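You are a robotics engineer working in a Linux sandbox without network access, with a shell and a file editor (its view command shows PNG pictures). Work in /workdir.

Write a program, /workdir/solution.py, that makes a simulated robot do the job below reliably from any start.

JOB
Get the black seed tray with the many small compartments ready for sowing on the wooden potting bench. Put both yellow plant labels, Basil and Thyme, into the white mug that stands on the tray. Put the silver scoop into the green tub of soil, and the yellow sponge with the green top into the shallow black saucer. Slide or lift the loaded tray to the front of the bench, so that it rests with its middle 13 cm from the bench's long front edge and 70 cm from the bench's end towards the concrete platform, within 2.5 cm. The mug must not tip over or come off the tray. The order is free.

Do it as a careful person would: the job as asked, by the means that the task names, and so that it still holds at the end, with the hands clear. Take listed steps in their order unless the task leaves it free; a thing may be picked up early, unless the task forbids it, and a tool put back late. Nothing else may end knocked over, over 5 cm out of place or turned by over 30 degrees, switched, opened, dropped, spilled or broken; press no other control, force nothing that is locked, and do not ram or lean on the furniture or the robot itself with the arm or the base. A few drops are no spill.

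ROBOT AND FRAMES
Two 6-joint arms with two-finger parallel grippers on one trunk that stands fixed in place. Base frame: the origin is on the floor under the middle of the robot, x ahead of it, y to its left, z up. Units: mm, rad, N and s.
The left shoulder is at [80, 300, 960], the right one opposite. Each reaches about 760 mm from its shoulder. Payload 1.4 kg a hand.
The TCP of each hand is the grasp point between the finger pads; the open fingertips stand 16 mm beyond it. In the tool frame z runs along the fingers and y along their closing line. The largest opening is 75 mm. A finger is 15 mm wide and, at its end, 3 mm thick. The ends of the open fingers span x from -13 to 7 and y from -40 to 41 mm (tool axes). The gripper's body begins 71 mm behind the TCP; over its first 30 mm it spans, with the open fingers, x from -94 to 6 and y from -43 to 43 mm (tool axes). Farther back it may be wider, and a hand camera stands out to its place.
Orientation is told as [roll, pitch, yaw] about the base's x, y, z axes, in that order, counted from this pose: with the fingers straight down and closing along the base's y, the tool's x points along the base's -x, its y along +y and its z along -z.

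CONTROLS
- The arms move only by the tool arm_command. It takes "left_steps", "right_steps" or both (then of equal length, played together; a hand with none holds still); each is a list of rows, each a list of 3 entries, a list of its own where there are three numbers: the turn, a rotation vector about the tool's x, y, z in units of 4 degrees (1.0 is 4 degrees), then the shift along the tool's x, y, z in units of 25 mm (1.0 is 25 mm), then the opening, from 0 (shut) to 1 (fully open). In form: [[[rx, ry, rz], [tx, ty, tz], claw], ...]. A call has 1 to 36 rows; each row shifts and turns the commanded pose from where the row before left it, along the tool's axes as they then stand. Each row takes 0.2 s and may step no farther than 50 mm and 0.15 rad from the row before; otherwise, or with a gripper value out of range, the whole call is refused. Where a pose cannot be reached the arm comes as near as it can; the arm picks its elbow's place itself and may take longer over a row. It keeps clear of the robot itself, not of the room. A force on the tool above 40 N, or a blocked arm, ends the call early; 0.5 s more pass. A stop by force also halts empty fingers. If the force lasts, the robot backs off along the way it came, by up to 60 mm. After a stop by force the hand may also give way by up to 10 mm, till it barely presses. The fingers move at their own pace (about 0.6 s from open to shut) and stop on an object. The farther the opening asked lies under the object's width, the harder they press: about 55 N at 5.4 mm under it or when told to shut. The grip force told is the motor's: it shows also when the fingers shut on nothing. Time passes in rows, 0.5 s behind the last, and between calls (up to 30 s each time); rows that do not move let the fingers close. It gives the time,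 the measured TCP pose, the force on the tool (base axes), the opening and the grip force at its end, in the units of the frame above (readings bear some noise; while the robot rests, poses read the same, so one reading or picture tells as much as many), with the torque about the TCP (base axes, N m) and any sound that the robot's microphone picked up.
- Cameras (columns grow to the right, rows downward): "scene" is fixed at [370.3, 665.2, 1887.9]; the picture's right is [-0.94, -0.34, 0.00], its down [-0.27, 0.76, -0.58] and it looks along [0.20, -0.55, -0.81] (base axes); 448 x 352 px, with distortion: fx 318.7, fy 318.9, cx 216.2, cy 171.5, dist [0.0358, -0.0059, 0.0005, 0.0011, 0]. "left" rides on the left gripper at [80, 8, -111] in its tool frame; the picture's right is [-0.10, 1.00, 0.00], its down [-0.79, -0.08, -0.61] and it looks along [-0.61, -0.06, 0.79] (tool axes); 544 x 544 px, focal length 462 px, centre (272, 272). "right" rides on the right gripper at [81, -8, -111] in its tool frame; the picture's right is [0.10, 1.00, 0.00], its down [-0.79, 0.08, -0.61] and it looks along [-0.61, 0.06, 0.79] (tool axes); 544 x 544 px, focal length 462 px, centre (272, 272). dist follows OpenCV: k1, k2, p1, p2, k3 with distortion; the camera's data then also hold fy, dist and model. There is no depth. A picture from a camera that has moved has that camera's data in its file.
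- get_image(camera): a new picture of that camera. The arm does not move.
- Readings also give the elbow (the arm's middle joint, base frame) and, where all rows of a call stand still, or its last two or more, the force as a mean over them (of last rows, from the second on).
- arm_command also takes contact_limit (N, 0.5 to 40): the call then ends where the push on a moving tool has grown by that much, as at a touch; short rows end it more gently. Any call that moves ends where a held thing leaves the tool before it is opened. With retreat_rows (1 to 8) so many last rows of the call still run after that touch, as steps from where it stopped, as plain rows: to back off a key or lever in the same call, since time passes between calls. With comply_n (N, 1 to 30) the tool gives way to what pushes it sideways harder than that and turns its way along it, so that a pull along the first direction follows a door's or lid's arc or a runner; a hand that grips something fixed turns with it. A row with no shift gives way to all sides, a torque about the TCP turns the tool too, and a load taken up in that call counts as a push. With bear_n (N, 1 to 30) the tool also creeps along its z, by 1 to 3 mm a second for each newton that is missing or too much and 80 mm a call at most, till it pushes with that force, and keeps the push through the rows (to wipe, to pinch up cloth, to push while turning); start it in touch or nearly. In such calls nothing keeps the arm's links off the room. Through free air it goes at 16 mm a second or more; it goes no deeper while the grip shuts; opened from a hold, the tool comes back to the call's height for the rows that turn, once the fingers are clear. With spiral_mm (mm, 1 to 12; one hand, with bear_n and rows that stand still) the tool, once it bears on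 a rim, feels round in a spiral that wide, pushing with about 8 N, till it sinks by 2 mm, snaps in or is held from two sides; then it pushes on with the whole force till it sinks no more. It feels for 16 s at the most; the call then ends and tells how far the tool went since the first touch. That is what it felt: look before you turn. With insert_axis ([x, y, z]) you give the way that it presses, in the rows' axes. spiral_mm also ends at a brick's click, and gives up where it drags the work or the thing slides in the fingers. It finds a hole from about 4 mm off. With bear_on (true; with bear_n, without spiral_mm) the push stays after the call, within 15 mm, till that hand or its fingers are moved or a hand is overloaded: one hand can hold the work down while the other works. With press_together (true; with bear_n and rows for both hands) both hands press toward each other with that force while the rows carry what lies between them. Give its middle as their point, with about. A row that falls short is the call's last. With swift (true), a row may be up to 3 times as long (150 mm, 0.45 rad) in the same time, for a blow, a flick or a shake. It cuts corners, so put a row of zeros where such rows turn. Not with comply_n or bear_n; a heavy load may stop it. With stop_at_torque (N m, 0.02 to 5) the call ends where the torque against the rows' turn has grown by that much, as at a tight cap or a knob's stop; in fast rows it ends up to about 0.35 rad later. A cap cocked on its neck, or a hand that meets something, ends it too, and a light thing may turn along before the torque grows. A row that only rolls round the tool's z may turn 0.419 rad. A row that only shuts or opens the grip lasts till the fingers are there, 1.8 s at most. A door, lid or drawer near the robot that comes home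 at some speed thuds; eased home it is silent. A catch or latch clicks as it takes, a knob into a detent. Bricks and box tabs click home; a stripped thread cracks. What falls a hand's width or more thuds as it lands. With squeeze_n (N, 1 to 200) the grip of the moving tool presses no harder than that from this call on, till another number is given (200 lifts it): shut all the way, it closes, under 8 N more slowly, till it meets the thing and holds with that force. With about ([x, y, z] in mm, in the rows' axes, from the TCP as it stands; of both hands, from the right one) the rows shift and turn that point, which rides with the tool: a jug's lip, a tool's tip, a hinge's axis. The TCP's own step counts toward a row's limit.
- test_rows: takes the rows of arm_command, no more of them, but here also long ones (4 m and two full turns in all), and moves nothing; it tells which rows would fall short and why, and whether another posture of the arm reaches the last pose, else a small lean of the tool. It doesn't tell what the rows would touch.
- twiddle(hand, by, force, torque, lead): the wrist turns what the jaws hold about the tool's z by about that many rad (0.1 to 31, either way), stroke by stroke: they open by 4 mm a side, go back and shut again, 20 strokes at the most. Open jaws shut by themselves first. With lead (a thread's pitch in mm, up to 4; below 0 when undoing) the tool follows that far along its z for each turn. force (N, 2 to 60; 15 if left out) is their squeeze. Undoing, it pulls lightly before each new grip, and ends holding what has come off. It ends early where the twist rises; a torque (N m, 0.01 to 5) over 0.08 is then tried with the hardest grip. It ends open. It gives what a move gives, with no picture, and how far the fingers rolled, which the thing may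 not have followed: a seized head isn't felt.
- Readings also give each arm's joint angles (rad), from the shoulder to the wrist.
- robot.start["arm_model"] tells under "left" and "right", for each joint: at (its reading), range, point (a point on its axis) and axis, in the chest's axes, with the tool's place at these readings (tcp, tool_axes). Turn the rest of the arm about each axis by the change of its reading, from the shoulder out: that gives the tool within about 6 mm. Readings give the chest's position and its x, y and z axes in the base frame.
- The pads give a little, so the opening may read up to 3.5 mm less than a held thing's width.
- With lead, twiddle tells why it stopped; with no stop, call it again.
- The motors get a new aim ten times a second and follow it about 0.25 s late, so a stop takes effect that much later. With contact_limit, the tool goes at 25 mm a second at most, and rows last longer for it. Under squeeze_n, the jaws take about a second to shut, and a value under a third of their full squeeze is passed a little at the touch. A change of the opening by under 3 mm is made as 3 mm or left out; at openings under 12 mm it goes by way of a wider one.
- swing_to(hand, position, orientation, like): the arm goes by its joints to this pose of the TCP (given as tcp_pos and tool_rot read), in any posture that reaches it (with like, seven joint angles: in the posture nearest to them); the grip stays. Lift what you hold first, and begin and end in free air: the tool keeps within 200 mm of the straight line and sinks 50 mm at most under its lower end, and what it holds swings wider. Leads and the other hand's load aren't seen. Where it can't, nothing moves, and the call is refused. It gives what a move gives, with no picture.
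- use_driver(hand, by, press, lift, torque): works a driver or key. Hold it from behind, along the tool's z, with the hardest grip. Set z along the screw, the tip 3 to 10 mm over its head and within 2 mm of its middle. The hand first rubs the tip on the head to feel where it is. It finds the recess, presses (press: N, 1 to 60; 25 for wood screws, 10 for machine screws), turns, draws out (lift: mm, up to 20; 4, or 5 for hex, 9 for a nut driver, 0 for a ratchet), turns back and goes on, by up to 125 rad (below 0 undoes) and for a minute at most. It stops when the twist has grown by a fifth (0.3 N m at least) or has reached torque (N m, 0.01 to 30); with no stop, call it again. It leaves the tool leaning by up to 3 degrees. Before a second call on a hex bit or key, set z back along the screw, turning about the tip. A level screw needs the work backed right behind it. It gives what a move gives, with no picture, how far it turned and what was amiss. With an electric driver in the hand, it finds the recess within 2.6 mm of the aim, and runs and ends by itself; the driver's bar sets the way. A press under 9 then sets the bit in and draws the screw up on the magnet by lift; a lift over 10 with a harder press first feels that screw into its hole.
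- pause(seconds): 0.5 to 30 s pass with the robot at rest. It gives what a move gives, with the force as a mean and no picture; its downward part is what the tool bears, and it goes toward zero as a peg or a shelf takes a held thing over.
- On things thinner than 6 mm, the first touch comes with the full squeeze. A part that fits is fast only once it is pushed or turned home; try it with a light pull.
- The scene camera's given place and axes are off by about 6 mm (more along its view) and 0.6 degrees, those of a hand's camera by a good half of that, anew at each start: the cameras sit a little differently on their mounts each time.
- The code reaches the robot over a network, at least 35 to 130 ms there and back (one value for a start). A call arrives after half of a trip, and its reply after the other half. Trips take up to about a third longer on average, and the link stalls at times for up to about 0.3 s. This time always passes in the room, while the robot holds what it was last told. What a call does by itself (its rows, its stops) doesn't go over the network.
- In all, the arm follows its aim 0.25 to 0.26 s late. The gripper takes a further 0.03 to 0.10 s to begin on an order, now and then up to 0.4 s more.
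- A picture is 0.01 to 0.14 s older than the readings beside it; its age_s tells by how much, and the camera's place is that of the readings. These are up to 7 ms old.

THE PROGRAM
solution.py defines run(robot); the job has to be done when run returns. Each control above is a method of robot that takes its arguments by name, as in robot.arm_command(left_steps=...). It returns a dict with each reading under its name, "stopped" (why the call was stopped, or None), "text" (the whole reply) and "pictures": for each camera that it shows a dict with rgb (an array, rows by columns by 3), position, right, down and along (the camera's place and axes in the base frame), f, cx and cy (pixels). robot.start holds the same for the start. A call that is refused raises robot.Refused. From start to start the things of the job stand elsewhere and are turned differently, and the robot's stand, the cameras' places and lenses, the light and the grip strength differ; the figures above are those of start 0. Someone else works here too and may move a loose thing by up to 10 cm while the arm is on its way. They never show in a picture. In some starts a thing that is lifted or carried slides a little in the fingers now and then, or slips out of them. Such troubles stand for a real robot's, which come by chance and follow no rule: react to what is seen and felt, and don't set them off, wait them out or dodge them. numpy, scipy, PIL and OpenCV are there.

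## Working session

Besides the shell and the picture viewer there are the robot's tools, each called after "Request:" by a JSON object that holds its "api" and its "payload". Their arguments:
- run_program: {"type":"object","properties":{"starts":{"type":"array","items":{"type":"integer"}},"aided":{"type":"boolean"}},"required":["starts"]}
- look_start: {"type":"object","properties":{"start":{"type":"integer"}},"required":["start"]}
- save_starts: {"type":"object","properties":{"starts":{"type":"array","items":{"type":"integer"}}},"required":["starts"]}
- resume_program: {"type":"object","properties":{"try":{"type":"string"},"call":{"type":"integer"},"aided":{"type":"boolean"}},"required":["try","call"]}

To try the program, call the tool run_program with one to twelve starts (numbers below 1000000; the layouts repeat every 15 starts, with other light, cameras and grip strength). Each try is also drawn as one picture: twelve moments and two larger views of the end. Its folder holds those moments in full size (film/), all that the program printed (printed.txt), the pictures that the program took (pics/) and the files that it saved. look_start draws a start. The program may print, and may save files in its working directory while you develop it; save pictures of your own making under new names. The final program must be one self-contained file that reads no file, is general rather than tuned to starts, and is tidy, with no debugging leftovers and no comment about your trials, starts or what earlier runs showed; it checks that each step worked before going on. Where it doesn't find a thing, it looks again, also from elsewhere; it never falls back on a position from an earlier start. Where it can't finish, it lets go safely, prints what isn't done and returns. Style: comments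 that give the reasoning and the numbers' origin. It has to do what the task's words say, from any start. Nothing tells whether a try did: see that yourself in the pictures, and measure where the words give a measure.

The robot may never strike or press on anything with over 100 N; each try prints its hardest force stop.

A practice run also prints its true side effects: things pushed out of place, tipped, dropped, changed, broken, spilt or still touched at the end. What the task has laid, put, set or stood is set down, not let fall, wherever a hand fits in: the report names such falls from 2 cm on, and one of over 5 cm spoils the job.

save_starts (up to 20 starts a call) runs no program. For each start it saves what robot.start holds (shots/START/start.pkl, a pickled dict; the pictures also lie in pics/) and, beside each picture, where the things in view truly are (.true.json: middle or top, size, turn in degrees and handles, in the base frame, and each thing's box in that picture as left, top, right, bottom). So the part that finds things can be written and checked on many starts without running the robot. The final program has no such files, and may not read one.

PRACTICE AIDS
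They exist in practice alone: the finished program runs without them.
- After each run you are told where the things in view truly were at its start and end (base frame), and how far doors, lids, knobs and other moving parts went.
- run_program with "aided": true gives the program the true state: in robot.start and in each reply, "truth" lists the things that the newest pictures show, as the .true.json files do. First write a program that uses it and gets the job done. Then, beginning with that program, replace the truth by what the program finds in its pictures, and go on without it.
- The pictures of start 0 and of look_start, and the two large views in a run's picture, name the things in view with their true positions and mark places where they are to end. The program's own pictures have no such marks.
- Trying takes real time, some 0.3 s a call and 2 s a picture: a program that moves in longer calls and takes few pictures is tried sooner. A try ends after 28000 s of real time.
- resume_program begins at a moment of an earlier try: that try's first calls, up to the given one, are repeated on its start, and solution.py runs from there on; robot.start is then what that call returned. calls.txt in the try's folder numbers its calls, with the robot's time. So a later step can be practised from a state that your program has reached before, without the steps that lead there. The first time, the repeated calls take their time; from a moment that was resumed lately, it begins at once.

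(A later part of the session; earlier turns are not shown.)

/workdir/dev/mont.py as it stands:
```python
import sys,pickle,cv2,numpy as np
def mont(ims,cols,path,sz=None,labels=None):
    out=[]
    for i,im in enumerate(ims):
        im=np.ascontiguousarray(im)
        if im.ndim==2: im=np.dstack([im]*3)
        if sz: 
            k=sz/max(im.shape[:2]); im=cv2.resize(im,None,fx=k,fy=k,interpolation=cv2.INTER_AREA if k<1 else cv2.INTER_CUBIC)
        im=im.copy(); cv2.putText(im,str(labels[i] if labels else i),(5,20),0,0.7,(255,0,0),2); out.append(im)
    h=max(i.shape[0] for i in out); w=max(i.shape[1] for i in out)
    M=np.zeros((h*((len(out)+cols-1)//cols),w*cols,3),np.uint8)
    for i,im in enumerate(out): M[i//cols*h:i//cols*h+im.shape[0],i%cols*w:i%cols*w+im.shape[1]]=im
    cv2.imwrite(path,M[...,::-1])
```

```bash
cd /workdir/dev; cat src/d_hand.py
```

```text
# ---------------------------------------------------------------- moving an arm
# A pose is a pair (place, axes).

def compose(a, b):
    return a[0] + a[1] @ b[0], a[1] @ b[1]


def inverse(a):
    return -a[1].T @ a[0], a[1].T


def shifted(pose, shift):
    return pose[0] + shift, pose[1]


def backed_off(pose, length):
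    return shifted(pose, -length * pose[1][:, 2])


def between(a, b, share):
    return a[0] + (b[0] - a[0]) * share, a[1] @ rot(rot_vector(a[1].T @ b[1]) * share)


def distance(a, b):
    """Shift (mm) and turn (rad) between two poses."""
    return np.linalg.norm(a[0] - b[0]), np.linalg.norm(rot_vector(a[1].T @ b[1]))


def straight(a, b, step):
    """Poses from a to b. A turn counts as at 280 mm, so that 42 mm keep to a row's 0.15 rad."""
    shift, angle = distance(a, b)
    count = int(max(1, np.ceil(shift / step), np.ceil(angle * 280 / step)))
    return [between(a, b, k / count) for k in range(1, count + 1)]


# Balls (x, y, z, radius; tool axes) that enclose the hand, measured from pictures of it.
# A finger's y counts from its pad.
FINGER = np.array([(-6, 2, 13, 2.5), (4, 2, 13, 2.5), (2, 4, -5, 5), (0, 8, -25, 7), (-3, 16, -50, 10),
                   (-21, 4, -3, 4), (-37, 5, -20, 5), (-52, 6, -37, 6), (-15, 14, -22, 6), (-25, 28, -50, 8)])
BODY = np.array([(x, y, -70, 17) for x in (-86, -48, -8) for y in (-35, 0, 35)]
                + [(-42, 0, z, 32) for z in (-110, -140, -170)] + [(-112, 0, -170, 42)]
                + [(85, 0, -117, 17), (50, 0, -120, 12), (15, 0, -120, 12)])


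def hand_balls(opening):
    finger = FINGER + [0, opening / 2, 0, 0]
    return np.vstack([BODY, finger, finger * [1, -1, 1, 1]])


def placed(balls, pose):
    return np.c_[pose[0] + balls[:, :3] @ pose[1].T, balls[:, 3]]


def room(pose, balls, obstacles, bench=True):
    """The narrowest gap between balls that ride on a pose and the bench or the obstacles."""
    points = placed(balls, pose)[:, :3]
    gaps = [thing.outside(points) for thing in obstacles] + [points[:, 2] - BENCH_Z] * bench
    return float((np.array(gaps) - balls[:, 3]).min()) if gaps else np.inf


def tight(margin, least, ample):
    """A surcharge of up to 20 on a plan whose margin is not ample; infinite under the least."""
    return np.inf if margin < least else 20 * max(0.0, (ample - margin) / (ample - least))


def cheapest(options, *surcharges):
    """Of (cost, option) pairs, the lowest cost with surcharges, and its option (None if there is none)."""
    best = np.inf, None
    for cost, option in sorted(options, key=lambda item: item[0]):
        for surcharge in surcharges:
            if cost < best[0]:
                cost += surcharge(option)
        if cost < best[0]:
            best = cost, option
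    return best


class Arm:
    """The balls round an arm (its links are some 80 mm thick) and what it holds, with the tool at a pose."""

    def __init__(self, hand, pose):
        points = skeleton(hand.side, joints(hand.side, *pose)[0])[0]
        links = np.vstack([np.linspace(a, b, 7) for a, b in zip(points[1:4], points[2:5])])
        self.balls = np.vstack([np.c_[links, np.full(len(links), 42)], placed(hand.balls(), pose)])

    def outside(self, points):
        return (cdist(points, self.balls[:, :3]) - self.balls[:, 3]).min(1)

    def gap(self, other):
        return (self.outside(other.balls[:, :3]) - other.balls[:, 3]).min()


class Grip(NamedTuple):
    """A way to hold a kind of thing."""
    kind: type
    pose: tuple          # of the tool, in the thing's axes
    opening: float       # to come with
    width: float         # that the fingers should then find

    def tool(self, frame):
        return compose(frame, self.pose)

    def frame(self, tool):
        return compose(tool, inverse(self.pose))

    def load(self):
        """The thing's balls in the tool's axes."""
        return placed(self.kind.balls, inverse(self.pose))


class Hand:
    """One arm. It takes true poses; aim is the pose commanded, in the terms of the arm's readings."""

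    def __init__(self, robot, side):
        self.robot, self.side, self.survey = robot, side, Survey()
        self.reply = robot.start
        self.aim = self.reading()
        self.claw = 1.0
        self.bias = np.zeros(3)          # what the last picture showed beyond the survey's model
        self.held = None                 # the Grip on what it holds
        self.taken_at = None             # its pose when it took that

    def reading(self):
        R = Rotation.from_euler("xyz", self.reply[f"{self.side}_tool_rot"]).as_matrix()
        return np.array(self.reply[f"{self.side}_tcp_pos"], float), R @ FINGERS_DOWN

    def to_true(self, pose):
        return shifted(self.survey.to_true(self.side, *pose), self.bias)

    def to_reading(self, pose):
        return self.survey.to_reading(self.side, *shifted(pose, -self.bias))

    def pose(self):
        return self.to_true(self.reading())

    @property
    def opening(self):
        return self.reply[f"{self.side}_opening"]

    def balls(self):
        own = hand_balls(self.opening)
        return own if self.held is None else np.vstack([own, self.held.load()])

    def strain(self, *poses):
        """The surcharge for poses that leave the joints less than 3 to 10 degrees for corrections."""
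        if any(joints(self.side, *pose)[1] < -0.2 for pose in poses):     # a quick test for most
            return np.inf
        return tight(min(joints(self.side, *self.to_reading(pose))[1] for pose in poses), 0.05, 0.18)

    def follow(self, path, rest=0, **options):
        """Runs through poses as the arm reads them, then rests for some rows.
        The rows' units are 4 degrees and 25 mm, and a call takes 36 of them."""
        rows, (p, R) = [], self.aim
        for pose in path:
            next_p, next_R = within_reach(self.side, pose)
            rows.append([(np.degrees(rot_vector(R.T @ next_R)) / 4).tolist(),
                         (R.T @ (next_p - p) / 25).tolist(), self.claw])
            p, R = next_p, next_R
        rows += [[[0, 0, 0], [0, 0, 0], self.claw]] * rest
        for first in range(0, len(rows), 36):
            steps = {f"{self.side}_steps": rows[first:first + 36]}
            try:
                self.reply = self.robot.arm_command(**steps, **options)
            except self.robot.Refused as refusal:
                self.aim = self.reading()
                raise Failed(f"a move of the {self.side} arm was refused: {refusal}") from refusal
            if self.reply["stopped"] or any("out of reach" in key for key in self.reply):
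                self.aim = self.reading()
                raise Failed(f"the {self.side} arm was stopped: {self.reply['stopped'] or 'out of reach'}")
        self.aim = p, R

    def move(self, pose, step=15):
        """Aims straight for a pose, by step mm a row."""
        self.follow(straight(self.aim, self.to_reading(pose), step), rest=1)

    def advance(self, pose, step=6):
        """Moves on from where the tool is, keeping the lead that its aim has over it."""
        want, have = self.to_reading(pose), self.reading()
        aim = self.aim[0] + want[0] - have[0], want[1] @ have[1].T @ self.aim[1]
        self.follow(straight(self.aim, aim, step), rest=2)

    def settle(self, pose, within=2.0, tries=3):
        """Friction leaves the tool some mm off its aim: aim past the target by what is missing,
        or a little less, as a joint that breaks loose overshoots."""
        for _ in range(tries):
            shift, angle = distance(pose, self.pose())
            if shift < within and angle < within / 100:
                break
            self.advance(between(self.pose(), pose, 0.85))

    def relax(self):
        """Takes the lead out of the aim, so that the arm does not spring when it lets go."""
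        self.follow(straight(self.aim, self.reading(), 8), rest=1)

    def astray(self):
        """After a stop, what the arm was last told is only guessed. An empty hand near the
        shoulder rests within 10 mm and a degree of its aim, unless that guess was wrong."""
        shift, angle = distance(self.aim, self.reading())
        return shift > 13 or angle > 0.03

    def level(self):
        """Pressing on the bench tips the wrist; this brings both fingertips back to one height."""
        for _ in range(3):
            p, R = self.pose()
            if abs(R[2, 1]) < 0.005:     # under 0.4 mm across the open fingers
                break
            axis = np.cross(UP, R[:, 1])
            self.advance((p, rot(R[2, 1] * axis) @ R))

    def joint_path(self, stations, step):
        """Tool poses along straight lines between sets of joint angles; the hand is some 600 mm out."""
        path, last = [], self.aim
        for a, b in zip(stations, stations[1:]):
            count = int(np.abs((b - a) * [1, 1, 1, 0.7, 0.7, 0.6]).max() * 600 / step) + 1
            for k in range(1, count + 1):
                pose = skeleton(self.side, a + (b - a) * k / count)[2]
                path += straight(last, pose, step)
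                last = pose
        return path

    def travel(self, goal, obstacles, step=32):
        """Goes by the joints, over high poses if the direct way comes too close to something."""
        start, (end, slack) = joints(self.side, *self.aim)[0], joints(self.side, *self.to_reading(goal))
        if slack < 0:
            raise Failed("a pose is out of reach")
        start, balls = np.clip(start, JOINT_LOW + 0.01, JOINT_HIGH - 0.01), self.balls()
        # A moving arm strays by up to 20 mm; but the way cannot have more room than its ends.
        enough = min(23, room(self.to_true(self.aim), balls, obstacles), room(goal, balls, obstacles)) - 3

        def inside(q):
            return np.clip(q, JOINT_LOW + 0.1, JOINT_HIGH - 0.1)

        def raised(q, pitch):    # the shoulder drawn back lifts the hand and brings it nearer
            return inside(q + [0, -pitch, 0, 0.4 * pitch, 0, 0])

        def moved(q, up, back):
            way = up * UP - back * heading(np.degrees(q[0]))
            return inside(joints(self.side, *shifted(skeleton(self.side, q)[2], way))[0])

        routes = [[]]
        for pitch in (0.1, 0.2, 0.35, 0.5):
            routes += [[raised((start + end) / 2, pitch)], [raised(start, pitch), raised(end, pitch)]]
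        ways = [(0, 0), (60, 0), (130, 0), (40, 70), (110, 110)]
        routes += [[moved(start, *out), moved(end, *back)] for out, back in itertools.product(ways, ways)]
        best = -np.inf, None
        for route in routes:
            path = self.joint_path([start, *route, end], step)
            gap = min(room(self.to_true(pose), balls, obstacles) for pose in path)
            best = max(best, (gap, path), key=lambda item: item[0])
            if gap >= enough:
                break
        if best[0] < min(enough, 6):
            raise Failed(f"the {self.side} arm has no free way")
        self.follow(best[1], rest=2)

    def grip(self, opening, rest=5, **options):
        """Five rows are the second that the fingers may take."""
        self.claw = float(np.clip(opening / 75, 0, 1))
        self.follow([], rest, **options)

    def still_holds(self):
        """Whether the fingers, given time to shut on nothing, stay as wide as what they took."""
        self.follow([], rest=2)
        if abs(self.opening - self.held.width) > self.held.kind.give:
            self.held = None
        return self.held is not None

    def look(self, hidden=np.zeros((0, 4))):
        """Takes a picture, which also tells where the hand truly is."""
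        picture = self.robot.get_image(camera=self.side)["pictures"][self.side]
        view = View(picture, self.side, self.reading(), self.opening)
        self.survey.add(view, hidden)
        self.bias = self.survey.tool_of(view)[0] - self.survey.to_true(self.side, *view.reading)[0]
        return view
```

```bash
cd /workdir/dev; cat src/e_find.py
```

```text
# ---------------------------------------------------------------- finding things

def silhouette(view, things):
    """The pixels that things would cover in a picture."""
    mask = np.zeros(view.free.shape, np.uint8)
    for thing in things:
        for body in thing.bodies():
            hull = cv2.convexHull(np.round(view.project(body) * 16).astype(np.int32))
            if thing.colour == "rim":
                cv2.polylines(mask, [hull], True, 1, 3, shift=4)
            else:
                cv2.fillConvexPoly(mask, hull, 1, shift=4)
    return mask


def without(views, things):
    """Copies of pictures that leave out where the things stand."""
    copies = [copy.copy(view) for view in views]
    for view in copies:
        view.free = view.free * (1 - cv2.dilate(silhouette(view, things), disc(3)))
    return copies


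def evidence(view, kind):
    """For each pixel, 1 if it speaks for this kind of thing, down to -1 if against it."""
    def like(colour):
        return view.likeness[colour].astype(np.float32) / 255

    if kind is Mug:
        image = like("rim")
    elif kind is Label:              # closed over the lettering
        image = 2 * cv2.morphologyEx(like("yellow"), cv2.MORPH_CLOSE, disc(2)) - 1
    elif kind in (Tray, Saucer):     # their glints, and what is in or over them, say little
        image = like("black") - like("wood") - 0.2 * (like("silver") + like("sponge"))
    elif kind in (Tub, Sponge):      # nor do the soil, or the sheen on the sponge's top
        image = like(kind.colour) - like("wood") - 0.2 * like("metal")
    elif kind is Scoop:              # much of it mirrors the wood
        image = 1.35 * np.minimum(1.5 * like("silver"), 1) - 0.35
    else:
        image = 2 * like(kind.colour) - 1
    return image * view.free


def seen_share(view, thing):
    """How much of a thing's outline lies in the free part of a picture."""
    return float(view.sample(view.free, np.vstack(thing.bodies())[None]).mean())


def best_views(views, thing, count=5):
    """The pictures that show the most of a thing from nearest; those located on the grain go first."""
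    def worth(view):
        return seen_share(view, thing) / np.linalg.norm(view.c - thing.frame()[0]) * (0.2 + view.located)

    best = sorted(views, key=worth, reverse=True)[:count]
    return [view for view in best if seen_share(view, thing) > 0.15]


def climb(score, start, steps, finest):
    """Maximises a score by steps along each coordinate, halving them down to a share finest."""
    best, value, scale = np.array(start, float), score(np.array(start, float)), 1.0
    while scale >= finest:
        before = value
        for k in np.nonzero(steps)[0]:
            for sign in (1, -1):
                trial = best.copy()
                trial[k] += sign * scale * steps[k]
                if (result := score(trial)) > value:
                    best, value = trial, result
                    break
        if value == before:
            scale /= 2
    return best, value


def covered(things, views, images):
    """The sum of the images within the things' silhouettes."""
    return sum(cv2.sumElems(cv2.copyTo(image, silhouette(view, things)))[0]
               for view, image in zip(views, images))


def fit(things, views, step=4.0, leaning=False):
    """Shifts and turns things of one kind till they cover the most evidence; gives that too.
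    Leaning ones may also rise and tip."""
    kind = type(things[0])
    steps = step * np.tile([1, 1, leaning, leaning, leaning, kind.period > 0], len(things))
    by, value = 0 * steps, 0.0

    def moved(by):
        return [thing.moved(*each) for thing, each in zip(things, by.reshape(-1, 2, 3))]

    def on_lines(by):
        points = moved(by)[0].to_world(kind.lines[1])[None]
        return sum(view.sample(image, points).sum() for view, image in zip(views, images))

    if kind is not Mug:
        images = [evidence(view, kind) for view in views]
        by, value = climb(lambda by: covered(moved(by), views, images), by, steps, 0.06)
    for sigma in (8, 4, 2) if kind.lines else ():
        images = [blur(view.likeness[kind.lines[0]], sigma) for view in views]
        by, value = climb(on_lines, by, steps * sigma / 8, 0.1)
    return moved(by), value


def agreement(things, views):
    """1 if the things' colour fills their silhouettes and ends there, about 0 for a chance place."""
    inner, outer = [], []
    for view in views:
        image, mask = evidence(view, type(things[0])), silhouette(view, things)
        inner.append(image[(mask & view.free) > 0])
        outer.append(image[(cv2.dilate(mask, disc(12)) - cv2.dilate(mask, disc(3))) & view.free > 0])
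    inner, outer = np.concatenate(inner + [[]]), np.concatenate(outer + [[]])
    if min(len(inner), len(outer)) < 150:        # too few pixels to tell
        return 0.0
    return float(inner.mean() - outer.mean()) / (1 if isinstance(things[0], Mug) else 2)


def overlaid(views, images, points):
    """The mean of images at points; each counts by how finely it shows a level there."""
    total, weight = 0.0, 0.3
    for view, image in zip(views, images):
        sharp = np.minimum(1e3 * (view.c[2] - BENCH_Z) / np.linalg.norm(points - view.c, axis=2) ** 2, 4) ** 2
        total += view.sample(image, points) * sharp
        weight += view.sample(view.free.astype(np.float32), points) * sharp
    return (total / weight).astype(np.float32)


def candidates(kind, views, centre, half, taken, count):
    """The places where a kind's ground plan best matches all pictures laid over each other,
    leaving out those that other things have taken."""
    sample = kind((0, 0, 0))
    points = np.vstack(sample.bodies())
    reach = np.linalg.norm(points[:, :2], axis=1).max() + 15
    step = 2.0 if kind in (Label, Mug) else 4.0
    grid = Grid(centre, np.add(half, reach), step)
    images = [blur(evidence(view, kind), 1.5) for view in views]
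    # A tall thing smears away from the cameras at its foot, and towards them at its top.
    levels = points[:, 2].mean() + np.array([-0.8, 0.8]) * points[:, 2].std()
    fused = np.minimum(*(overlaid(views, images, grid.points(z)) for z in levels))
    fused -= fused.min()
    level = grid.points(sample.z)
    patch = Grid((0, 0), step * (int(reach / step) + 0.5), step).points(sample.z) + [step / 2, step / 2, 0]
    found, vacant = [], (np.abs(level[..., :2] - centre[:2]) < half).all(2)
    for thing in taken:
        vacant &= thing.outside(level, flat=True) > 0
    for yaw in np.arange(0, kind.period or 1, 8):
        gap = kind((0, 0, yaw)).outside(patch, flat=True)
        if kind is Mug:
            gap = np.abs(np.linalg.norm(patch[..., :2], axis=2) - 43) - 3
        inside, ring = gap < 0, (gap > 2) & (gap < 14)
        match = vacant * cv2.filter2D(fused, -1, inside / inside.sum() - 0.5 * ring / ring.sum(),
                                      borderType=cv2.BORDER_CONSTANT)
        for row, column in np.argwhere((match == cv2.dilate(match, disc(4))) & (match > 0.6 * match.max())):
            found.append((match[row, column], kind((*grid.to_world((column, row)), yaw))))
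    chosen = []                  # the best ones that differ by more than fit() makes up for
    for _, thing in sorted(found, key=lambda item: -item[0]):
        if all(np.linalg.norm(thing.xy - other.xy) > 12
               or abs(wrap(thing.yaw - other.yaw, kind.period or 1)) > 20 for other in chosen):
            chosen.append(thing)
        if len(chosen) == count:
            break
    return chosen


def find(kind, views, centre, half, taken):
    """The best match of a kind within half of centre, and its agreement."""
    best = None, 0.0
    for guess in candidates(kind, views, centre, half, taken, 4):
        some = best_views(views, guess)
        things = fit([guess], some)[0]
        quality = agreement(things, some)
        if quality > best[1] and (np.abs(things[0].xy - centre[:2]) < np.add(half, 20)).all():
            best = things[0], quality
    if kind is Sponge and best[0]:       # one that has slipped may lean on the saucer's rim
        some = best_views(views, best[0])
        things = fit(best[:1], some, leaning=True)[0]
        if (quality := agreement(things, some)) > best[1] + 0.1:
            best = things[0], quality
    return best


def find_labels(views, centre, half, taken, count):
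    """One label, or two that may lie across each other, and their agreement."""
    guesses = candidates(Label, views, centre, half, taken, 3 if count == 1 else 30)
    if not guesses:
        return [], 0.0
    groups = []
    for first in guesses[:4]:
        some = best_views(views, first, 4)
        images = [evidence(view, Label) for view in some]
        masks = {id(guess): [silhouette(view, [guess]) for view in some] for guess in guesses}

        def added(other):
            return sum(image[theirs > mine].sum() for image, theirs, mine
                       in zip(images, masks[id(other)], masks[id(first)]))

        partners = sorted((other for other in guesses if other is not first), key=added, reverse=True)
        groups += [[first]] if count == 1 else [[first, other] for other in partners[:2]]
    some = list({id(view): view for group in groups[:1] for label in group
                 for view in best_views(views, label, 3)}.values())
    labels = max((fit(group, some, 2.0) for group in groups), key=lambda result: result[1], default=[[]])[0]
    return labels, min((agreement(labels, best_views(views, label, 3)) for label in labels), default=0.0)


def filled(vessel, kind, views):
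    """The share of a vessel's mouth that shows a kind's colour, in the pictures that see it best.
    Only plain colour counts, as the sheen on a wall is faintly like silver."""
    mouth, rim = vessel.hollow[1::2]
    points = Grid(vessel.xy, mouth, 2.0).points(vessel.z + rim)
    points = points[np.linalg.norm(points[..., :2] - vessel.xy, axis=2) < mouth - 4][None]
    shares = []
    for view in best_views(views, vessel):
        if (seen := view.sample(view.free, points)).mean() > 0.3:
            shares.append((view.sample(view.likeness[kind.colour], points) > 200).sum() / seen.sum())
    note("filled", vessel.name, np.array(shares) * 100)
    return float(np.mean(shares)) if shares else 0.0


def find_corner(views):
    """The bench's front corner at the robot's left, towards the concrete platform, as a flat pose
    whose yaw points to the back; and how sharp the fainter of its two edges is.

    Along an edge the light board meets the dark below it: at the board's top, or, where a camera
    looks at that side of it, at its underside."""
    grid = Grid((600, 100), (250, 750), 2.0)
    points, steps = grid.points(BENCH_Z), []
    for axis, inward in ((0, 1), (1, -1)):
        total, seen = 0, 1.0
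        for view in views:
            level = points - BOARD * UP * (inward * (points[..., axis:axis + 1] - view.c[axis]) > 0)
            free = cv2.erode(view.sample(view.free, level) * view.resolves(level), disc(3))
            light = blur(np.log(view.sample(blur(view.rgb[..., 0], 0.8), level) + 12), 1)
            total = total + np.clip(inward * np.gradient(light, axis=1 - axis), -0.08, 0.08) * free
            seen = seen + free
        steps.append((total / seen).astype(np.float32))

    def line_scores(image, points):
        cells = grid.to_cell(points).astype(np.float32)
        return cv2.remap(image, cells[..., 0], cells[..., 1], cv2.INTER_LINEAR).sum(1)

    best = -np.inf, None         # of all pairs of square lines where the robot may have the bench
    depths, widths = np.arange(370.0, 600), np.arange(430.0, 820)
    for yaw in np.arange(-12, 12.1, 0.25):
        back, left = heading(yaw), heading(yaw + 90)
        front = line_scores(steps[0], depths[:, None, None] * back + np.arange(-600, 600, 4)[:, None] * left)
        along = depths[front.argmax()] + np.arange(0, 300, 4)
        end = line_scores(steps[1], widths[:, None, None] * left + along[:, None] * back)
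        if front.max() + end.max() > best[0]:
            corner = depths[front.argmax()] * back + widths[end.argmax()] * left
            best = front.max() + end.max(), at(corner, yaw), min(front.max() / 300, end.max() / 75)
    return best[1:]


def edge_shown(label, other, views):
    """How plainly a label's edge shows where it crosses the other: only the upper one's does."""
    points = Grid(label.xy, 60, 0.5).points(label.z + 3)
    gap = label.outside(points, flat=True)
    edge = points[(np.abs(gap) < 0.25) & (other.outside(points, flat=True) < -2)]
    if len(edge) < 10:
        return 0.0
    normal = np.stack([label.outside(edge + step, flat=True) - label.outside(edge - step, flat=True)
                       for step in np.eye(3) / 2], -1)
    across = edge[:, None] + normal[:, None] * np.arange(-2.5, 2.6, 0.5)[:, None]
    contrasts = []
    for view in views:
        seen = view.sample(view.free, across).min(1) > 0
        if seen.mean() > 0.5:
            profile = view.sample(blur(view.rgb, 0.5).sum(2), across[seen])
            profile = cv2.blur(profile, (1, 7))
            contrasts.append(np.percentile(profile[:, :5].max(1) - profile[:, 3:].min(1), 35))
    return float(np.mean(contrasts)) if contrasts else 0.0


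def fit_held(grip, view, tool):
    """The grip as a picture of the hand shows it. Between flat fingers a thing can only slide along
    them and turn about their closing line; a slide is believed if it explains the picture far better."""
    image = evidence(view, grip.kind)

    def slid(by):
        slide = np.array([by[0], 0, by[1]]), turn(1, np.radians(by[2]))
        return grip._replace(pose=compose(grip.pose, slide))

    def shown(by):
        return [grip.kind.in_space(slid(by).frame(tool))]

    def score(by):       # where the picture leaves a slide open, it is taken to be small
        return covered(shown(by), [view], [image]) - 40 * np.abs(by).sum()

    by = max((climb(score, (0, 0, angle), np.full(3, 4.0), 0.1) for angle in (0, -20, 20)),
             key=lambda result: result[1])[0]
    before, after = (agreement(shown(each), [view]) for each in (np.zeros(3), by))
    note("hold", view.opening, by, before, after)
    return slid(by) if after > max(grip.kind.enough, before + 0.12) else grip
```

```bash
cd /workdir/dev; sed -n 1,290p src/g_job.py
```

```text
# ---------------------------------------------------------------- the job

# Poses of the left hand (x, y, z, yaw, tilt, spin) whose pictures overlap and together cover the
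# bench as far as the arm reaches; the right hand takes their mirror images. The spun ones look
# down more steeply, and the middle ones see the same grain as the other hand.
SWEEP = [(380, 510, 1075, 32, 22, 0), (430, 350, 1075, 8, 22, 0), (420, 180, 1075, -16, 22, 0),
         (400, 30, 1075, -25, 26, 0), (420, -80, 1070, -42, 44, 20), (430, -50, 1080, -43, 40, 100),
         (490, 130, 1090, -22, 35, 100), (510, 330, 1090, 4, 35, 100), (470, 500, 1090, 26, 35, 90),
         (500, 400, 1090, 13, 35, -100), (500, 210, 1090, -12, 35, -100)]
# Later sweeps go higher, over what has been put in mug and tub, and look from a little elsewhere.
SWEEP_SHIFTS = [0, (-15, 0, 25, 0, 5, 0), (-20, 20, 25, 3, 5, 0), (-25, -15, 25, -3, 6, 0)]
PARKED = (330, 400, 1060, 20, 18, 0)     # before the bench, and out of the other arm's way
HOVER = 60                       # how far a hand stands back from its grip to look at the thing
TRAY_GOAL = (130, -700, 0)       # from the bench's corner, as the job gives it


def own_pose(hand, place, shift=0):
    """The true pose for one of the places above, which are given as the arm reads them."""
    sign = 1 if hand.side == "left" else -1
    x, y, z, yaw, tilt, spin = np.add(place, shift)
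    return hand.to_true((np.array([x, sign * y, z], float), attitude(sign * yaw, tilt, sign * spin)))


class Job:
    """What is known of the bench, and the steps of the job."""

    def __init__(self, robot):
        self.hands = self.right, self.left = Hand(robot, "right"), Hand(robot, "left")
        self.things, self.corner = {}, None
        self.under = []          # the second label, while things[Label] is the upper one
        self.in_mug = 0          # labels; one hides the other there, so they are counted going in
        self.picked = set()      # the kinds that a hand has held
        self.shifts = itertools.chain(SWEEP_SHIFTS[:1], itertools.cycle(SWEEP_SHIFTS[1:]))

    def other(self, hand):
        return self.left if hand is self.right else self.right

    def obstacles(self, *but):
        """What a hand has to keep clear of, but for some kinds. The flat labels need no room."""
        roomy = {Mug: FullMug, Tub: Tub if Scoop in self.things else FullTub}
        found = [roomy.get(kind, kind)(thing.pose)
                 for kind, thing in self.things.items() if kind not in (Label, *but)]
        return found + ([] if self.corner is None else [Backdrop(self.corner)])

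    def brim(self, vessel):
        """A vessel as a load has to clear it: a label that leans in the mug stands up to 20 mm out of it."""
        return self.things[vessel].moved(20 * UP * (vessel is Mug and self.in_mug > 0))

    def go(self, hand, pose, near=None, step=32):
        """Travels clear of everything; near is a vessel that is given only the room it really takes."""
        other = self.other(hand)
        obstacles = self.obstacles(near) + ([self.brim(near)] if near else [])
        hand.travel(pose, obstacles + [Arm(other, other.pose())], step)

    def park(self, hand):
        if distance(hand.pose(), own_pose(hand, PARKED))[0] > 20:
            self.go(hand, own_pose(hand, PARKED))

    def rise(self, hand):
        """Straight up, out of whatever the hand is in and above the tub's rim."""
        pose, balls, obstacles = hand.pose(), hand.balls(), self.obstacles()
        for lift in range(0, 160, 10):
            raised = shifted(pose, lift * UP)
            if room(raised, balls, []) > 95 and room(raised, balls, obstacles) > 10:
                break
        if lift:
            hand.move(shifted(pose, lift * UP), step=12)

    def let_go(self, hand):
        """Opens no wider than there is room for, and draws the fingers out along themselves."""
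        opening, hand.held = hand.held.opening, None
        hand.grip(opening)
        hand.advance(shifted(backed_off(hand.pose(), 50), 25 * UP), step=10)
        hand.grip(75, rest=2)

    def clear(self, hand):
        """Puts back what a hand still holds, and parks it."""
        if hand.held and hand.still_holds():
            self.rise(hand)
            self.go(hand, backed_off(hand.taken_at, HOVER), step=22)
            hand.settle(shifted(hand.taken_at, 15 * UP))
            hand.advance(shifted(hand.taken_at, -5 * UP), step=4)
            self.let_go(hand)
        elif hand.claw == 0:             # it may be shut on the tray
            hand.grip(hand.opening + 20)
        self.rise(hand)
        self.park(hand)
        if hand.astray():
            hand.aim = hand.reading()
            self.park(hand)
        if hand.claw < 1:
            hand.grip(75)

    def clear_hands(self):
        """The higher hand goes first; if it is boxed in, it goes again after the other."""
        first, second = sorted(self.hands, key=lambda hand: -hand.pose()[0][2])
        with contextlib.suppress(Failed):
            self.clear(first)
        self.clear(second)
        self.clear(first)

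    # ------------------------------------------------------------ looking

    def survey_bench(self):
        """Finds everything afresh, and gives the pictures."""
        survey, shift = Survey(), next(self.shifts)
        self.things, self.under, self.corner = {}, [], None
        for hand in self.hands:
            hand.survey, hand.bias = survey, np.zeros(3)
        for hand in self.hands:
            for place in SWEEP:
                hand.travel(own_pose(hand, place, shift), [])
                hand.look()
            hand.travel(own_pose(hand, PARKED), [])
            survey.calibrate_mount(hand.side)
        survey.anchor()
        views = list(survey.views)
        corner, sharpness = find_corner(views)
        note("corner", corner, sharpness, sum(view.located for view in views))
        if sharpness < 0.015:            # a true edge gives twice that or more
            raise Failed("the bench's corner was not found")
        self.corner, survey.front = corner, corner[0] + 25
        self.locate_all(views)
        return views

    def locate_all(self, views):
        """Searches the bench's front, as far as the hands reach. What is in a vessel is left out."""
        centre, half = Thing(self.corner).to_world([190, -620, 0]), (185, 580)
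        for kind in (Tray, Mug, Tub, Saucer, Brush):
            self.locate(kind, views, centre, half)
        # In the black saucer the sponge stands out less than a heap of labels does on the wood.
        placed_already = self.shows_in(Saucer, Sponge, views)
        if not (placed_already and self.locate(Sponge, views, self.things[Saucer].xy, 60)):
            self.locate(Sponge, views, centre, half)
        if not self.shows_in(Tub, Scoop, views):
            self.locate(Scoop, views, centre, half)
        if Mug in self.things:
            self.in_mug = max(self.in_mug, 1) if self.shows_in(Mug, Label, views) else 0
        self.locate(Label, views, centre, half)

    def shows_in(self, vessel, kind, views):
        """What has never been picked up cannot be in a vessel, whatever glints there."""
        return (kind in self.picked and vessel in self.things
                and filled(self.things[vessel], kind, views) > vessel.some)

    def need(self, *kinds):
        for kind in kinds:
            if kind not in self.things:
                raise Failed(f"the {kind.name} was not found")

    def locate(self, kind, views, centre, half):
        """Finds a thing afresh, or forgets it; tells which."""
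        self.things.pop(kind, None)
        taken = [self.things[other] for other in (Tray, Tub) if other in self.things and kind is not Mug]
        if kind is not Label:
            thing, quality = find(kind, views, centre, half, taken)
            note(kind.name, thing and thing.pose, quality)
            if quality > kind.enough:
                self.things[kind] = thing
            return kind in self.things
        self.under = []
        views = without(views, [self.things[other] for other in (Sponge, Tray, Tub) if other in self.things]
                        + [thing for thing in self.obstacles() if isinstance(thing, FullMug)])
        for count in range(max(1, 2 - self.in_mug), 0, -1):
            labels, quality = find_labels(views, centre, half, taken, count)
            note("labels", [label.pose for label in labels], quality)
            if quality > Label.enough:
                some = best_views(views, labels[0], 3)
                if count == 2 and edge_shown(*labels, some) < edge_shown(*labels[::-1], some):
                    labels.reverse()
                self.things[Label], *self.under = labels
                self.in_mug = min(self.in_mug, 2 - count)
                return True
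        return False

    def viewpoint(self, hand, point, arms, turned=None):
        """A pose, clear of the other arm, whose camera has a point in the free part of its picture,
        from near and steep above, and with the hand spun about as asked."""
        sight = MOUNT_AXES[hand.side] @ [0, -0.29, 0.957]            # the ray to row 130
        azimuth, options = bearing(point - SWIVEL[hand.side]), []
        for yaw, tilt, spin, away in itertools.product(range(-60, 61, 20), range(0, 85, 7),
                                                       range(-100, 101, 25), (380, 450, 520)):
            R = attitude(azimuth + yaw, tilt, spin)
            p = point - R @ (away * sight + MOUNT_PLACE[hand.side])
            cost = np.degrees(np.arccos(-(R @ sight)[2])) + away / 10
            if p[0] > 280:               # clear of the trunk
                options.append((cost + (0 if turned is None else 0.15 * abs(spin - turned)), (p, R)))
        balls, obstacles = hand.balls(), self.obstacles()
        return cheapest(options, hand.strain, lambda pose: tight(room(pose, balls, obstacles), 30, 31),
                        lambda pose: tight(min(Arm(hand, pose).gap(arm) for arm in arms), 40, 80))[1]

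    def watch(self, vessel, hand, *poses):
        """Posts the other hand's camera over a vessel, clear of a hand that will take these poses.
        The flat saucer shows to the hand that fills it."""
        eye = self.other(hand)
        if vessel is Saucer:
            return self.park(eye)
        arms = [Arm(hand, pose) for pose in (hand.pose(), *poses)]
        post = self.viewpoint(eye, self.things[vessel].to_world([0, 0, vessel.hollow[3]]), arms)
        if post is None:
            raise Failed(f"the {vessel.name} cannot be watched")
        self.go(eye, post)

    def look(self, hand):
        other, hidden = self.other(hand), np.zeros((0, 4))
        if hand.held:
            hidden = placed(hand.held.load(), hand.pose())
        return hand.look(np.vstack([hidden, Arm(other, other.pose()).balls]))

    def search(self, hand, kind):
        """Looks for a thing from three sides, round its last place; it may have been moved by 100 mm."""
        old, other, views = self.things[kind], self.other(hand), []
        for shift, turned in (((-50, 0, 0), 0), ((20, 60, 0), -100), ((20, -60, 0), 100)):
            pose = self.viewpoint(hand, at(old.xy, old.z) + shift, [Arm(other, other.pose())], turned)
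            if pose is not None:
                self.go(hand, pose)
                views.append(self.look(hand))
        for each in (Tray, Mug) if kind in (Tray, Mug) else (kind,):
            if not self.locate(each, views, self.things.get(each, old).xy, 140):
                raise Failed(f"the {each.name} is not where it was")

    def seen_again(self, hand, kind, within):
        """A thing as a new picture shows it, if that is within so many mm of where it was."""
        old, view = self.things[kind], self.look(hand)
        if kind is Scoop:
            view.hide(placed(Handle.blade, old.frame()))
            note("confirm handle", agreement([Handle(old.pose)], [view]))
            return old if agreement([Handle(old.pose)], [view]) > Handle.still else None
        before = [old] + (self.under if kind is Label else [])
        after = fit(before, [view], 2.0)[0]
        quality, shift = agreement(after, [view]), np.linalg.norm(after[0].xy - old.xy)
        note("confirm", kind.name, after[0].pose - old.pose, agreement(before, [view]), quality, view.located)
        if quality > kind.still and shift < within:
            return after[0]
        # Where only a short piece of its outline shows, the fit may wander without gaining anything.
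        if shift < 3 * within and agreement(before, [view]) > max(kind.still, 0.85 * quality):
            return old
        return None

    # ------------------------------------------------------------ taking and putting

    def taking(self, hand, grip, thing):
        """The surcharge on a grip for the reach and the room that it needs. A hand that has
        settled is within 2 mm of its pose."""
        pose, kind = grip.tool(thing.frame()), grip.kind
        if (cost := hand.strain(pose, backed_off(pose, HOVER))) < np.inf:
            cost += tight(room(pose, hand_balls(grip.opening), self.obstacles(kind), bench=False), 2, 12)
            cost += tight(room(pose, BODY, self.obstacles(kind) + [thing]), 4, 12)
        return cost

    def placing(self, hand, grip, vessel, frames):
        """The cost of the best of the given places in a vessel, and the tool's poses in and above it."""
        balls, load = hand_balls(grip.opening), grip.load()
        obstacles = self.obstacles(grip.kind, type(vessel)) + [vessel]
        top = self.brim(type(vessel)).z + vessel.hollow[3] + 20

        def poses(frame):
            inside = grip.tool(frame)
            lowest = (inside[0][2] + load[:, :3] @ inside[1][2] - load[:, 3]).min()
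            return inside, shifted(inside, (top - lowest) * UP)

        return cheapest([(cost, poses(frame)) for cost, frame in frames], lambda way: hand.strain(*way),
                        lambda way: tight(room(way[0], balls, obstacles), 2, 8),
                        lambda way: tight(room(shifted(way[0], 10 * UP), load, [vessel]), 2, 8))

    def take(self, plan):
        """Shuts a hand on a thing; plan() gives the hand and the grip for where it now lies.
        The hand looks twice: as it hovers, to correct its aim, and before it shuts."""
        sure = False     # once a search finds it unmoved, that counts for more than a close look
        for _ in range(4):
            hand, grip = plan()
            kind = grip.kind
            note("plan", hand.side, kind.name, grip.pose[0], np.degrees(Rotation.from_matrix(grip.pose[1] @ FINGERS_DOWN).as_euler("yxz")))
            self.go(hand, backed_off(grip.tool(self.things[kind].frame()), HOVER))
            seen = self.seen_again(hand, kind, 12)
            thing = self.things[kind] = seen or self.things[kind]
            if seen or sure:
                pose = grip.tool(thing.frame())
                over = shifted(pose, kind.clear * UP)
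                hand.grip(grip.opening, rest=1)
                hand.move(over)
                hand.settle(over)
                hand.advance(shifted(pose, -kind.press * UP), step=4)
                state(hand, "touch")
                if kind.press:
                    hand.level()
                else:
                    hand.settle(pose, 3.0, 2)
```

```bash
cd /workdir/dev; sed -n 290,540p src/g_job.py
```

```text
                    hand.settle(pose, 3.0, 2)
                state(hand, "down")
                if sure or self.seen_again(hand, kind, 8):
                    hand.grip(0, rest=8, squeeze_n=kind.squeeze)
                    state(hand, "shut")
                    if abs(hand.opening - grip.width) < kind.give:
                        return hand, grip
                    hand.grip(grip.opening)
                hand.move(over, step=6)
                hand.move(backed_off(pose, HOVER))
            hand.grip(75, rest=2)
            self.park(self.other(hand))
            self.search(hand, kind)
            sure = np.linalg.norm(self.things[kind].xy - thing.xy) < 6
        raise Failed(f"the {kind.name} could not be gripped")

    def drag(self, kind, grip_cost):
        """Draws a flat thing that no grip can take to a better place, under the shut fingertips."""
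        thing, obstacles, balls = self.things[kind], self.obstacles(kind), hand_balls(0)
        hand = self.left if thing.xy[1] > 0 else self.right
        labels = [self.things[Label], *self.under] if kind is not Label and Label in self.things else []

        def needs(*poses):
            if (cost := hand.strain(*poses)) < np.inf:
                cost += tight(min(room(pose, balls, obstacles, bench=False) for pose in poses), 2, 10)
            return cost

        starts = []              # poses that press on the thing
        for top, yaw, tilt in itertools.product(kind.tops, range(-80, 81, 20), range(kind.drag_tilt, 9, -5)):
            touch = thing.to_world(top)
            R = attitude(bearing(touch - SWIVEL[hand.side]) + yaw, tilt)
            start = touch - R @ [6, 0, 15.5], R
            cost = abs(yaw) / 4 + tilt / 5 + np.linalg.norm(np.subtract(top, kind.tops[0])) / 4
            starts.append((cost + needs(start, backed_off(start, HOVER)), start))
        starts = sorted(starts, key=lambda option: option[0])[:25]

        def press(way):          # the best of them that can go the whole way
            return cheapest(starts, lambda start: needs(*straight(start, shifted(start, way), 25)))

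        def free(way):           # the thing must pass the others, and stay on the bench
            now = room(thing.frame(), kind.balls, obstacles + labels, bench=False)
            frames = straight(thing.frame(), shifted(thing.frame(), way), 15)
            depth = (placed(kind.balls, frames[-1])[:, :3] - at(self.corner, 0)) @ heading(self.corner[2])
            gap = min(room(frame, kind.balls, obstacles + labels, bench=False) for frame in frames)
            return tight(depth.min(), 15, 35) + tight(gap, min(now - 1, 5), 6)

        ways = [(length / 6, length * heading(yaw))
                for length in (40, 80, 120, 160) for yaw in range(0, 360, 20)]
        way = cheapest(ways, free, lambda way: press(way)[0],
                       lambda way: grip_cost(kind(thing.pose + way)))[1]
        if way is None:
            raise Failed(f"the {kind.name} is out of reach")
        start = press(way)[1]
        note("drag", kind.name, way, np.degrees(np.arccos(-start[1][2, 2])))
        self.park(self.other(hand))
        self.go(hand, backed_off(start, HOVER))
        if self.seen_again(hand, kind, 8):
            hand.grip(0, squeeze_n=10)
            hand.move(shifted(start, 12 * UP))
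            hand.settle(shifted(start, 12 * UP))
            hand.advance(shifted(start, -10 * UP), step=4)       # the soft arm makes some 5 N of that
            state(hand, "pressed")
            hand.advance(shifted(hand.pose(), way), step=6)
            state(hand, "dragged")
            hand.move(shifted(start, way + 40 * UP), step=8)
            hand.grip(75)
            self.things[kind] = kind(thing.pose + way)
        self.search(hand, kind)

    def check_hold(self, hand, by_sight=True):
        """Makes sure that the hand still holds its thing, and sees whether that has slid."""
        grip = hand.held
        if not hand.still_holds():
            raise Failed(f"the {grip.kind.name} slipped out")
        if by_sight and grip.kind is not Scoop:      # its blade fills the picture and has no outline there
            view = hand.look()
            hand.held = fit_held(grip, view, hand.survey.tool_of(view))

    def put(self, kind, vessel, grips, places):
        """Takes a thing with the hand that suits, and lets it go in a vessel.
        grips(thing, side) and places(grip, side) give the ways to do each."""
        self.need(kind, vessel)
        known = {}

        def placing(hand, grip):
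            key = hand.side, grip.pose[0].tobytes(), grip.pose[1].tobytes()
            if key not in known:
                known[key] = self.placing(hand, grip, self.things[vessel], places(grip, hand.side))
            return known[key]

        def best_grip(thing):
            options = [(cost, (hand, grip)) for hand in self.hands for cost, grip in grips(thing, hand.side)]
            return cheapest(options, lambda option: self.taking(*option, thing),
                            lambda option: placing(*option)[0])

        def plan():
            for dragged in itertools.count():
                if option := best_grip(self.things[kind])[1]:
                    break
                if dragged == 3 or kind is Scoop:
                    raise Failed(f"no grip takes the {kind.name} into the {vessel.name}")
                self.drag(kind, lambda thing: best_grip(thing)[0])
            hand, pose = option[0], option[1].tool(self.things[kind].frame())
            self.watch(vessel, hand, pose, backed_off(pose, HOVER), *placing(*option)[1])
            return option

        def way_in():            # for the thing as it now sits in the fingers, else as it was taken
            if poses := placing(hand, hand.held)[1] or placing(hand, grip)[1]:
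                return poses
            raise Failed(f"the {vessel.name} is out of reach")

        def carry():
            self.go(hand, way_in()[1], vessel, step=22)
            self.check_hold(hand)

        hand, grip = self.take(plan)
        eye = hand if vessel is Saucer else self.other(hand)
        hand.held, hand.taken_at = grip, grip.tool(self.things.pop(kind).frame())
        self.picked.add(kind)
        hand.move(shifted(hand.taken_at, 45 * UP), step=6)
        self.check_hold(hand)
        carry()
        if not self.seen_again(eye, vessel, 10):
            self.search(self.other(hand), vessel)
            known.clear()
            self.watch(vessel, hand, *way_in())
            carry()
        inside, above = way_in()
        self.in_mug += kind is Label     # even if it slips now, unless a survey finds it elsewhere
        hand.settle(above)
        state(hand, "above")
        check(self, "above", hand, vessel)
        hand.advance(shifted(inside, 15 * UP), step=8)
        hand.settle(shifted(inside, 15 * UP))
        hand.advance(shifted(inside, -kind.seat * UP), step=4)
        self.check_hold(hand, by_sight=False)
        state(hand, "inside")
        self.let_go(hand)
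        shown = self.shows_in(vessel, kind, [self.look(eye)])
        check(self, "released", hand, vessel)
        if not shown:
            raise Failed(f"the {kind.name} does not show in the {vessel.name}")

    # ------------------------------------------------------------ the steps

    def put_sponge(self):
        self.put(Sponge, Saucer, lambda *_: sponge_grips(),
                 lambda grip, side: sponge_places(grip, self.things[Saucer], side))

    def put_labels(self):
        while self.in_mug < 2:
            self.put(Label, Mug, lambda label, side: label_grips(label, self.under, side),
                     lambda grip, side: label_places(grip, self.things[Mug], side, self.in_mug))
            if self.under:
                self.things[Label] = self.under.pop()

    def put_scoop(self):
        self.put(Scoop, Tub, lambda *_: scoop_grips(), lambda *_: scoop_places(self.things[Tub]))

    def tray_way(self):
        return at(Thing(self.corner).to_world(TRAY_GOAL)[:2] - self.things[Tray].xy, 0)

    def plan_slide(self):
        tray, way = self.things[Tray], self.tray_way()

        def arriving(option):
            hand, grip = option
            end = shifted(grip.tool(tray.frame()), way)
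            return (hand.strain(end, backed_off(end, HOVER))
                    + tight(room(end, hand_balls(grip.opening), self.obstacles(Tray, Mug)), 5, 15))

        options = [(cost, (hand, grip)) for cost, grip in tray_grips(tray, self.things[Mug], way)
                   for hand in self.hands]
        option = cheapest(options, lambda option: self.taking(*option, tray), arriving)[1]
        if option is None:
            raise Failed("the tray is out of reach")
        self.park(self.other(option[0]))
        return option

    def slide_tray(self):
        """Slid, the tray stays level under the mug; lifted by one rib, it would tip."""
        self.need(Tray, Mug)
        hand, grip = self.take(self.plan_slide)
        way = self.tray_way()
        end = shifted(grip.tool(self.things[Tray].frame()), way)
        for _ in range(3):               # the tool trails by the tray's friction
            missing = at(end[0] - hand.pose()[0], 0)
            if np.linalg.norm(missing) > 3:
                hand.advance(shifted(hand.pose(), missing), step=7)
        state(hand, "slid")
        hand.relax()
        state(hand, "relaxed")
        for kind in (Tray, Mug):
            self.things[kind] = kind(self.things[kind].pose + way)
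        hand.grip(grip.opening)
        hand.move(shifted(end, 25 * UP), step=6)
        hand.move(backed_off(end, HOVER))
        hand.grip(75, rest=2)
        self.search(hand, Tray)
        note("tray way", self.tray_way())
        if not self.tray_in_place():
            raise Failed("the tray did not arrive")

    # ------------------------------------------------------------ checking

    def near(self, a, b, within):
        things = self.things
        return a in things and b in things and np.linalg.norm(things[a].xy - things[b].xy) < within

    def tray_in_place(self):
        """Half of the 25 mm that the job allows is kept for the errors of the survey."""
        return self.near(Tray, Mug, 120) and np.linalg.norm(self.tray_way()) < 12

    def undone(self, views):
        """The steps that a survey shows still to be done, each with what is amiss.
        A sponge whose middle is within 45 mm of the saucer's has most of itself on the floor of that."""
        checks = [(self.put_sponge, self.near(Sponge, Saucer, 45), "the sponge is not in the saucer"),
                  (self.put_labels, self.in_mug == 2, "the labels are not both known to be in the mug"),
                  (self.put_scoop, self.shows_in(Tub, Scoop, views), "the scoop is not in the tub"),
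                  (self.slide_tray, self.tray_in_place(), "the tray with the mug is not in its place")]
        return {step: amiss for step, done, amiss in checks if not done}


def run(robot):
    """Looks the bench over and does what is undone; again after any trouble, and to check the end."""
    job, tries = Job(robot), collections.Counter()
    undone = {None: "the bench could not be looked over"}
    for _ in range(12):
        try:
            job.clear_hands()
            undone = job.undone(job.survey_bench())
            steps = [step for step in undone if tries[step] < 4]
            if not steps:
                break
            # A step that failed waits for the others, which may clear its way; the tray comes last.
            for step in sorted(steps, key=lambda step: (step == job.slide_tray, tries[step])):
                tries[step] += 1
                step()
                del undone[step]
                job.clear_hands()
        except TROUBLE as reason:
            print(f"Looking again, as {reason}.")
    try:
        job.clear_hands()
    except TROUBLE as reason:
        print(f"The hands are not clear, as {reason}.")
    print(f"Not done: {'; '.join(undone.values())}." if undone else "The job is done.")
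```

```bash
cd /workdir/dev; cat v1.py mugs.py v2.py; ls ../runs | tail -30; ls ../runs/030_start93 ../runs/030_start93/film; cat ../runs/030_start93/printed.txt; ls ../runs/030_start93/pics | grep png | tr '\n' ' '
```

```text
import sys,glob,os,numpy as np
from PIL import Image
from mont import mont
run=sys.argv[1]; ns=[int(a) for a in sys.argv[4:]]
fs=[glob.glob(f'../runs/{run}/pics/{n:03d}_*.png')[0] for n in ns]
mont([np.asarray(Image.open(f).convert('RGB')) for f in fs],int(sys.argv[2]),'a.png',int(sys.argv[3]),[os.path.basename(f)[:-4] for f in fs])
# the last pictures of a run that look down into the mug; arguments: run:x:y ...
from frompics import *
from mont import mont
ims=[];lab=[]
for a in sys.argv[1:]:
    run,x,y=a.split(':'); p=np.array([float(x)-16,float(y),1000]); got=[]
    for n,side,d,reading in list(pics(run))[-30:]:
        v=View(d,side,reading,75.0); u=v.project(p); ray=p-v.c
        if (u>40).all() and (u<504).all() and v.free[int(u[1]),int(u[0])]:
            got.append((ray[2]/np.linalg.norm(ray),n,v,u.astype(int),np.linalg.norm(ray)))
    got=sorted(got,key=lambda g:g[0])[:5]
    for _,n,v,u,dist in got:
        h=int(462*75/dist); im=cv2.copyMakeBorder(v.rgb,h,h,h,h,0)[u[1]:u[1]+2*h,u[0]:u[0]+2*h]; ims.append(im); lab.append(run.split('start')[1]+' '+str(n))
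    for _ in range(5-len(got)): ims.append(np.zeros((10,10,3),np.uint8)); lab.append('')
mont(ims,5,'b.png',260,lab)
from frompics import *
np.set_printoptions(suppress=True,precision=1)
P={n:(side,d,rd_) for n,side,d,rd_ in pics(sys.argv[1])}
for n in map(int,sys.argv[2:]):
    p,R=P[n][2]; print(n,p,'z',R[:,2].round(2).tolist(),'y',R[:,1].round(2).tolist(),'cam',p+R@[85,0,-117],'low',placed(hand_balls(50),(p,R))[:,2].min().round())
025_start76
026_start79
026_start80
026_start81
026_start82
026_start83
026_start84
027_start73
027_start80
027_start81
027_start83
028_start73
028_start81
028_start83
029_start85
029_start86
029_start87
029_start88
029_start89
029_start90
030_start91
030_start92
030_start93
030_start94
030_start95
030_start96
031_start95
032_start95
033_start95
034_start95
../runs/030_start93:
calls.txt
film
film.png
pics
printed.txt
solution.py

../runs/030_start93/film:
00_0s.png
01_23s.png
02_57s.png
03_83s.png
04_130s.png
05_169s.png
06_211s.png
07_266s.png
08_335s.png
09_426s.png
10_531s.png
11_626s.png
The job is done.
000_left.png 000_right.png 000_scene.png 008_right.png 011_right.png 013_right.png 016_right.png 018_right.png 021_right.png 023_right.png 026_right.png 028_right.png 032_right.png 034_right.png 038_left.png 041_left.png 043_left.png 046_left.png 048_left.png 051_left.png 053_left.png 056_left.png 058_left.png 062_left.png 064_left.png 069_right.png 082_right.png 084_right.png 088_right.png 090_right.png 096_right.png 102_right.png 104_right.png 108_right.png 110_right.png 114_right.png 116_right.png 120_right.png 122_right.png 134_right.png 138_right.png 139_right.png 149_right.png 156_right.png 161_right.png 166_right.png 169_right.png 170_left.png 180_left.png 184_right.png 189_right.png 193_right.png 197_right.png 198_left.png 208_left.png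 218_left.png 224_left.png 232_right.png 245_right.png 252_left.png 258_left.png 270_left.png 272_left.png 275_left.png 280_right.png 282_right.png 284_right.png 286_right.png 288_right.png 290_right.png 292_right.png 294_right.png 297_right.png 300_right.png 302_right.png 305_left.png 307_left.png 309_left.png 312_left.png 314_left.png 316_left.png 318_left.png 320_left.png 322_left.png 325_left.png 327_left.png 
```

```bash
cd /workdir/dev; python3 mugs.py 030_start92:583:-123; cat ../runs/030_start92/printed.txt
```

```text
The job is done.
```

View /workdir/dev/b.png

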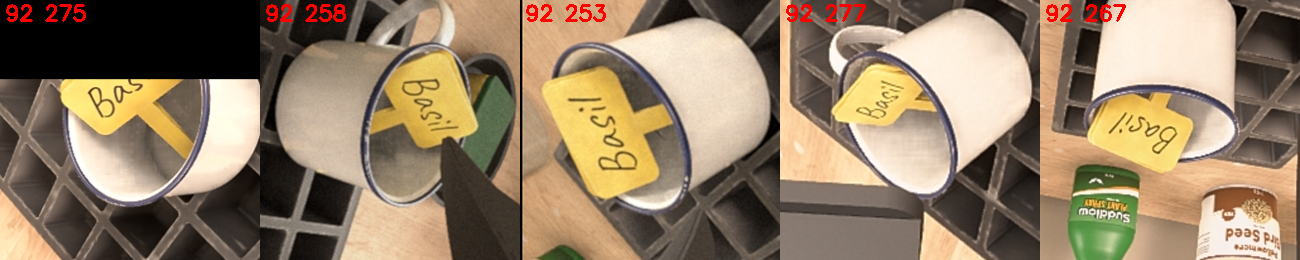

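```bash
cd /workdir/dev; python3 v1.py 030_start93 5 300 69 82 84 88 90 96 102 104 108 110 114 116 120 122 134 138 139 149 280 282
```

```text
(no output)
```

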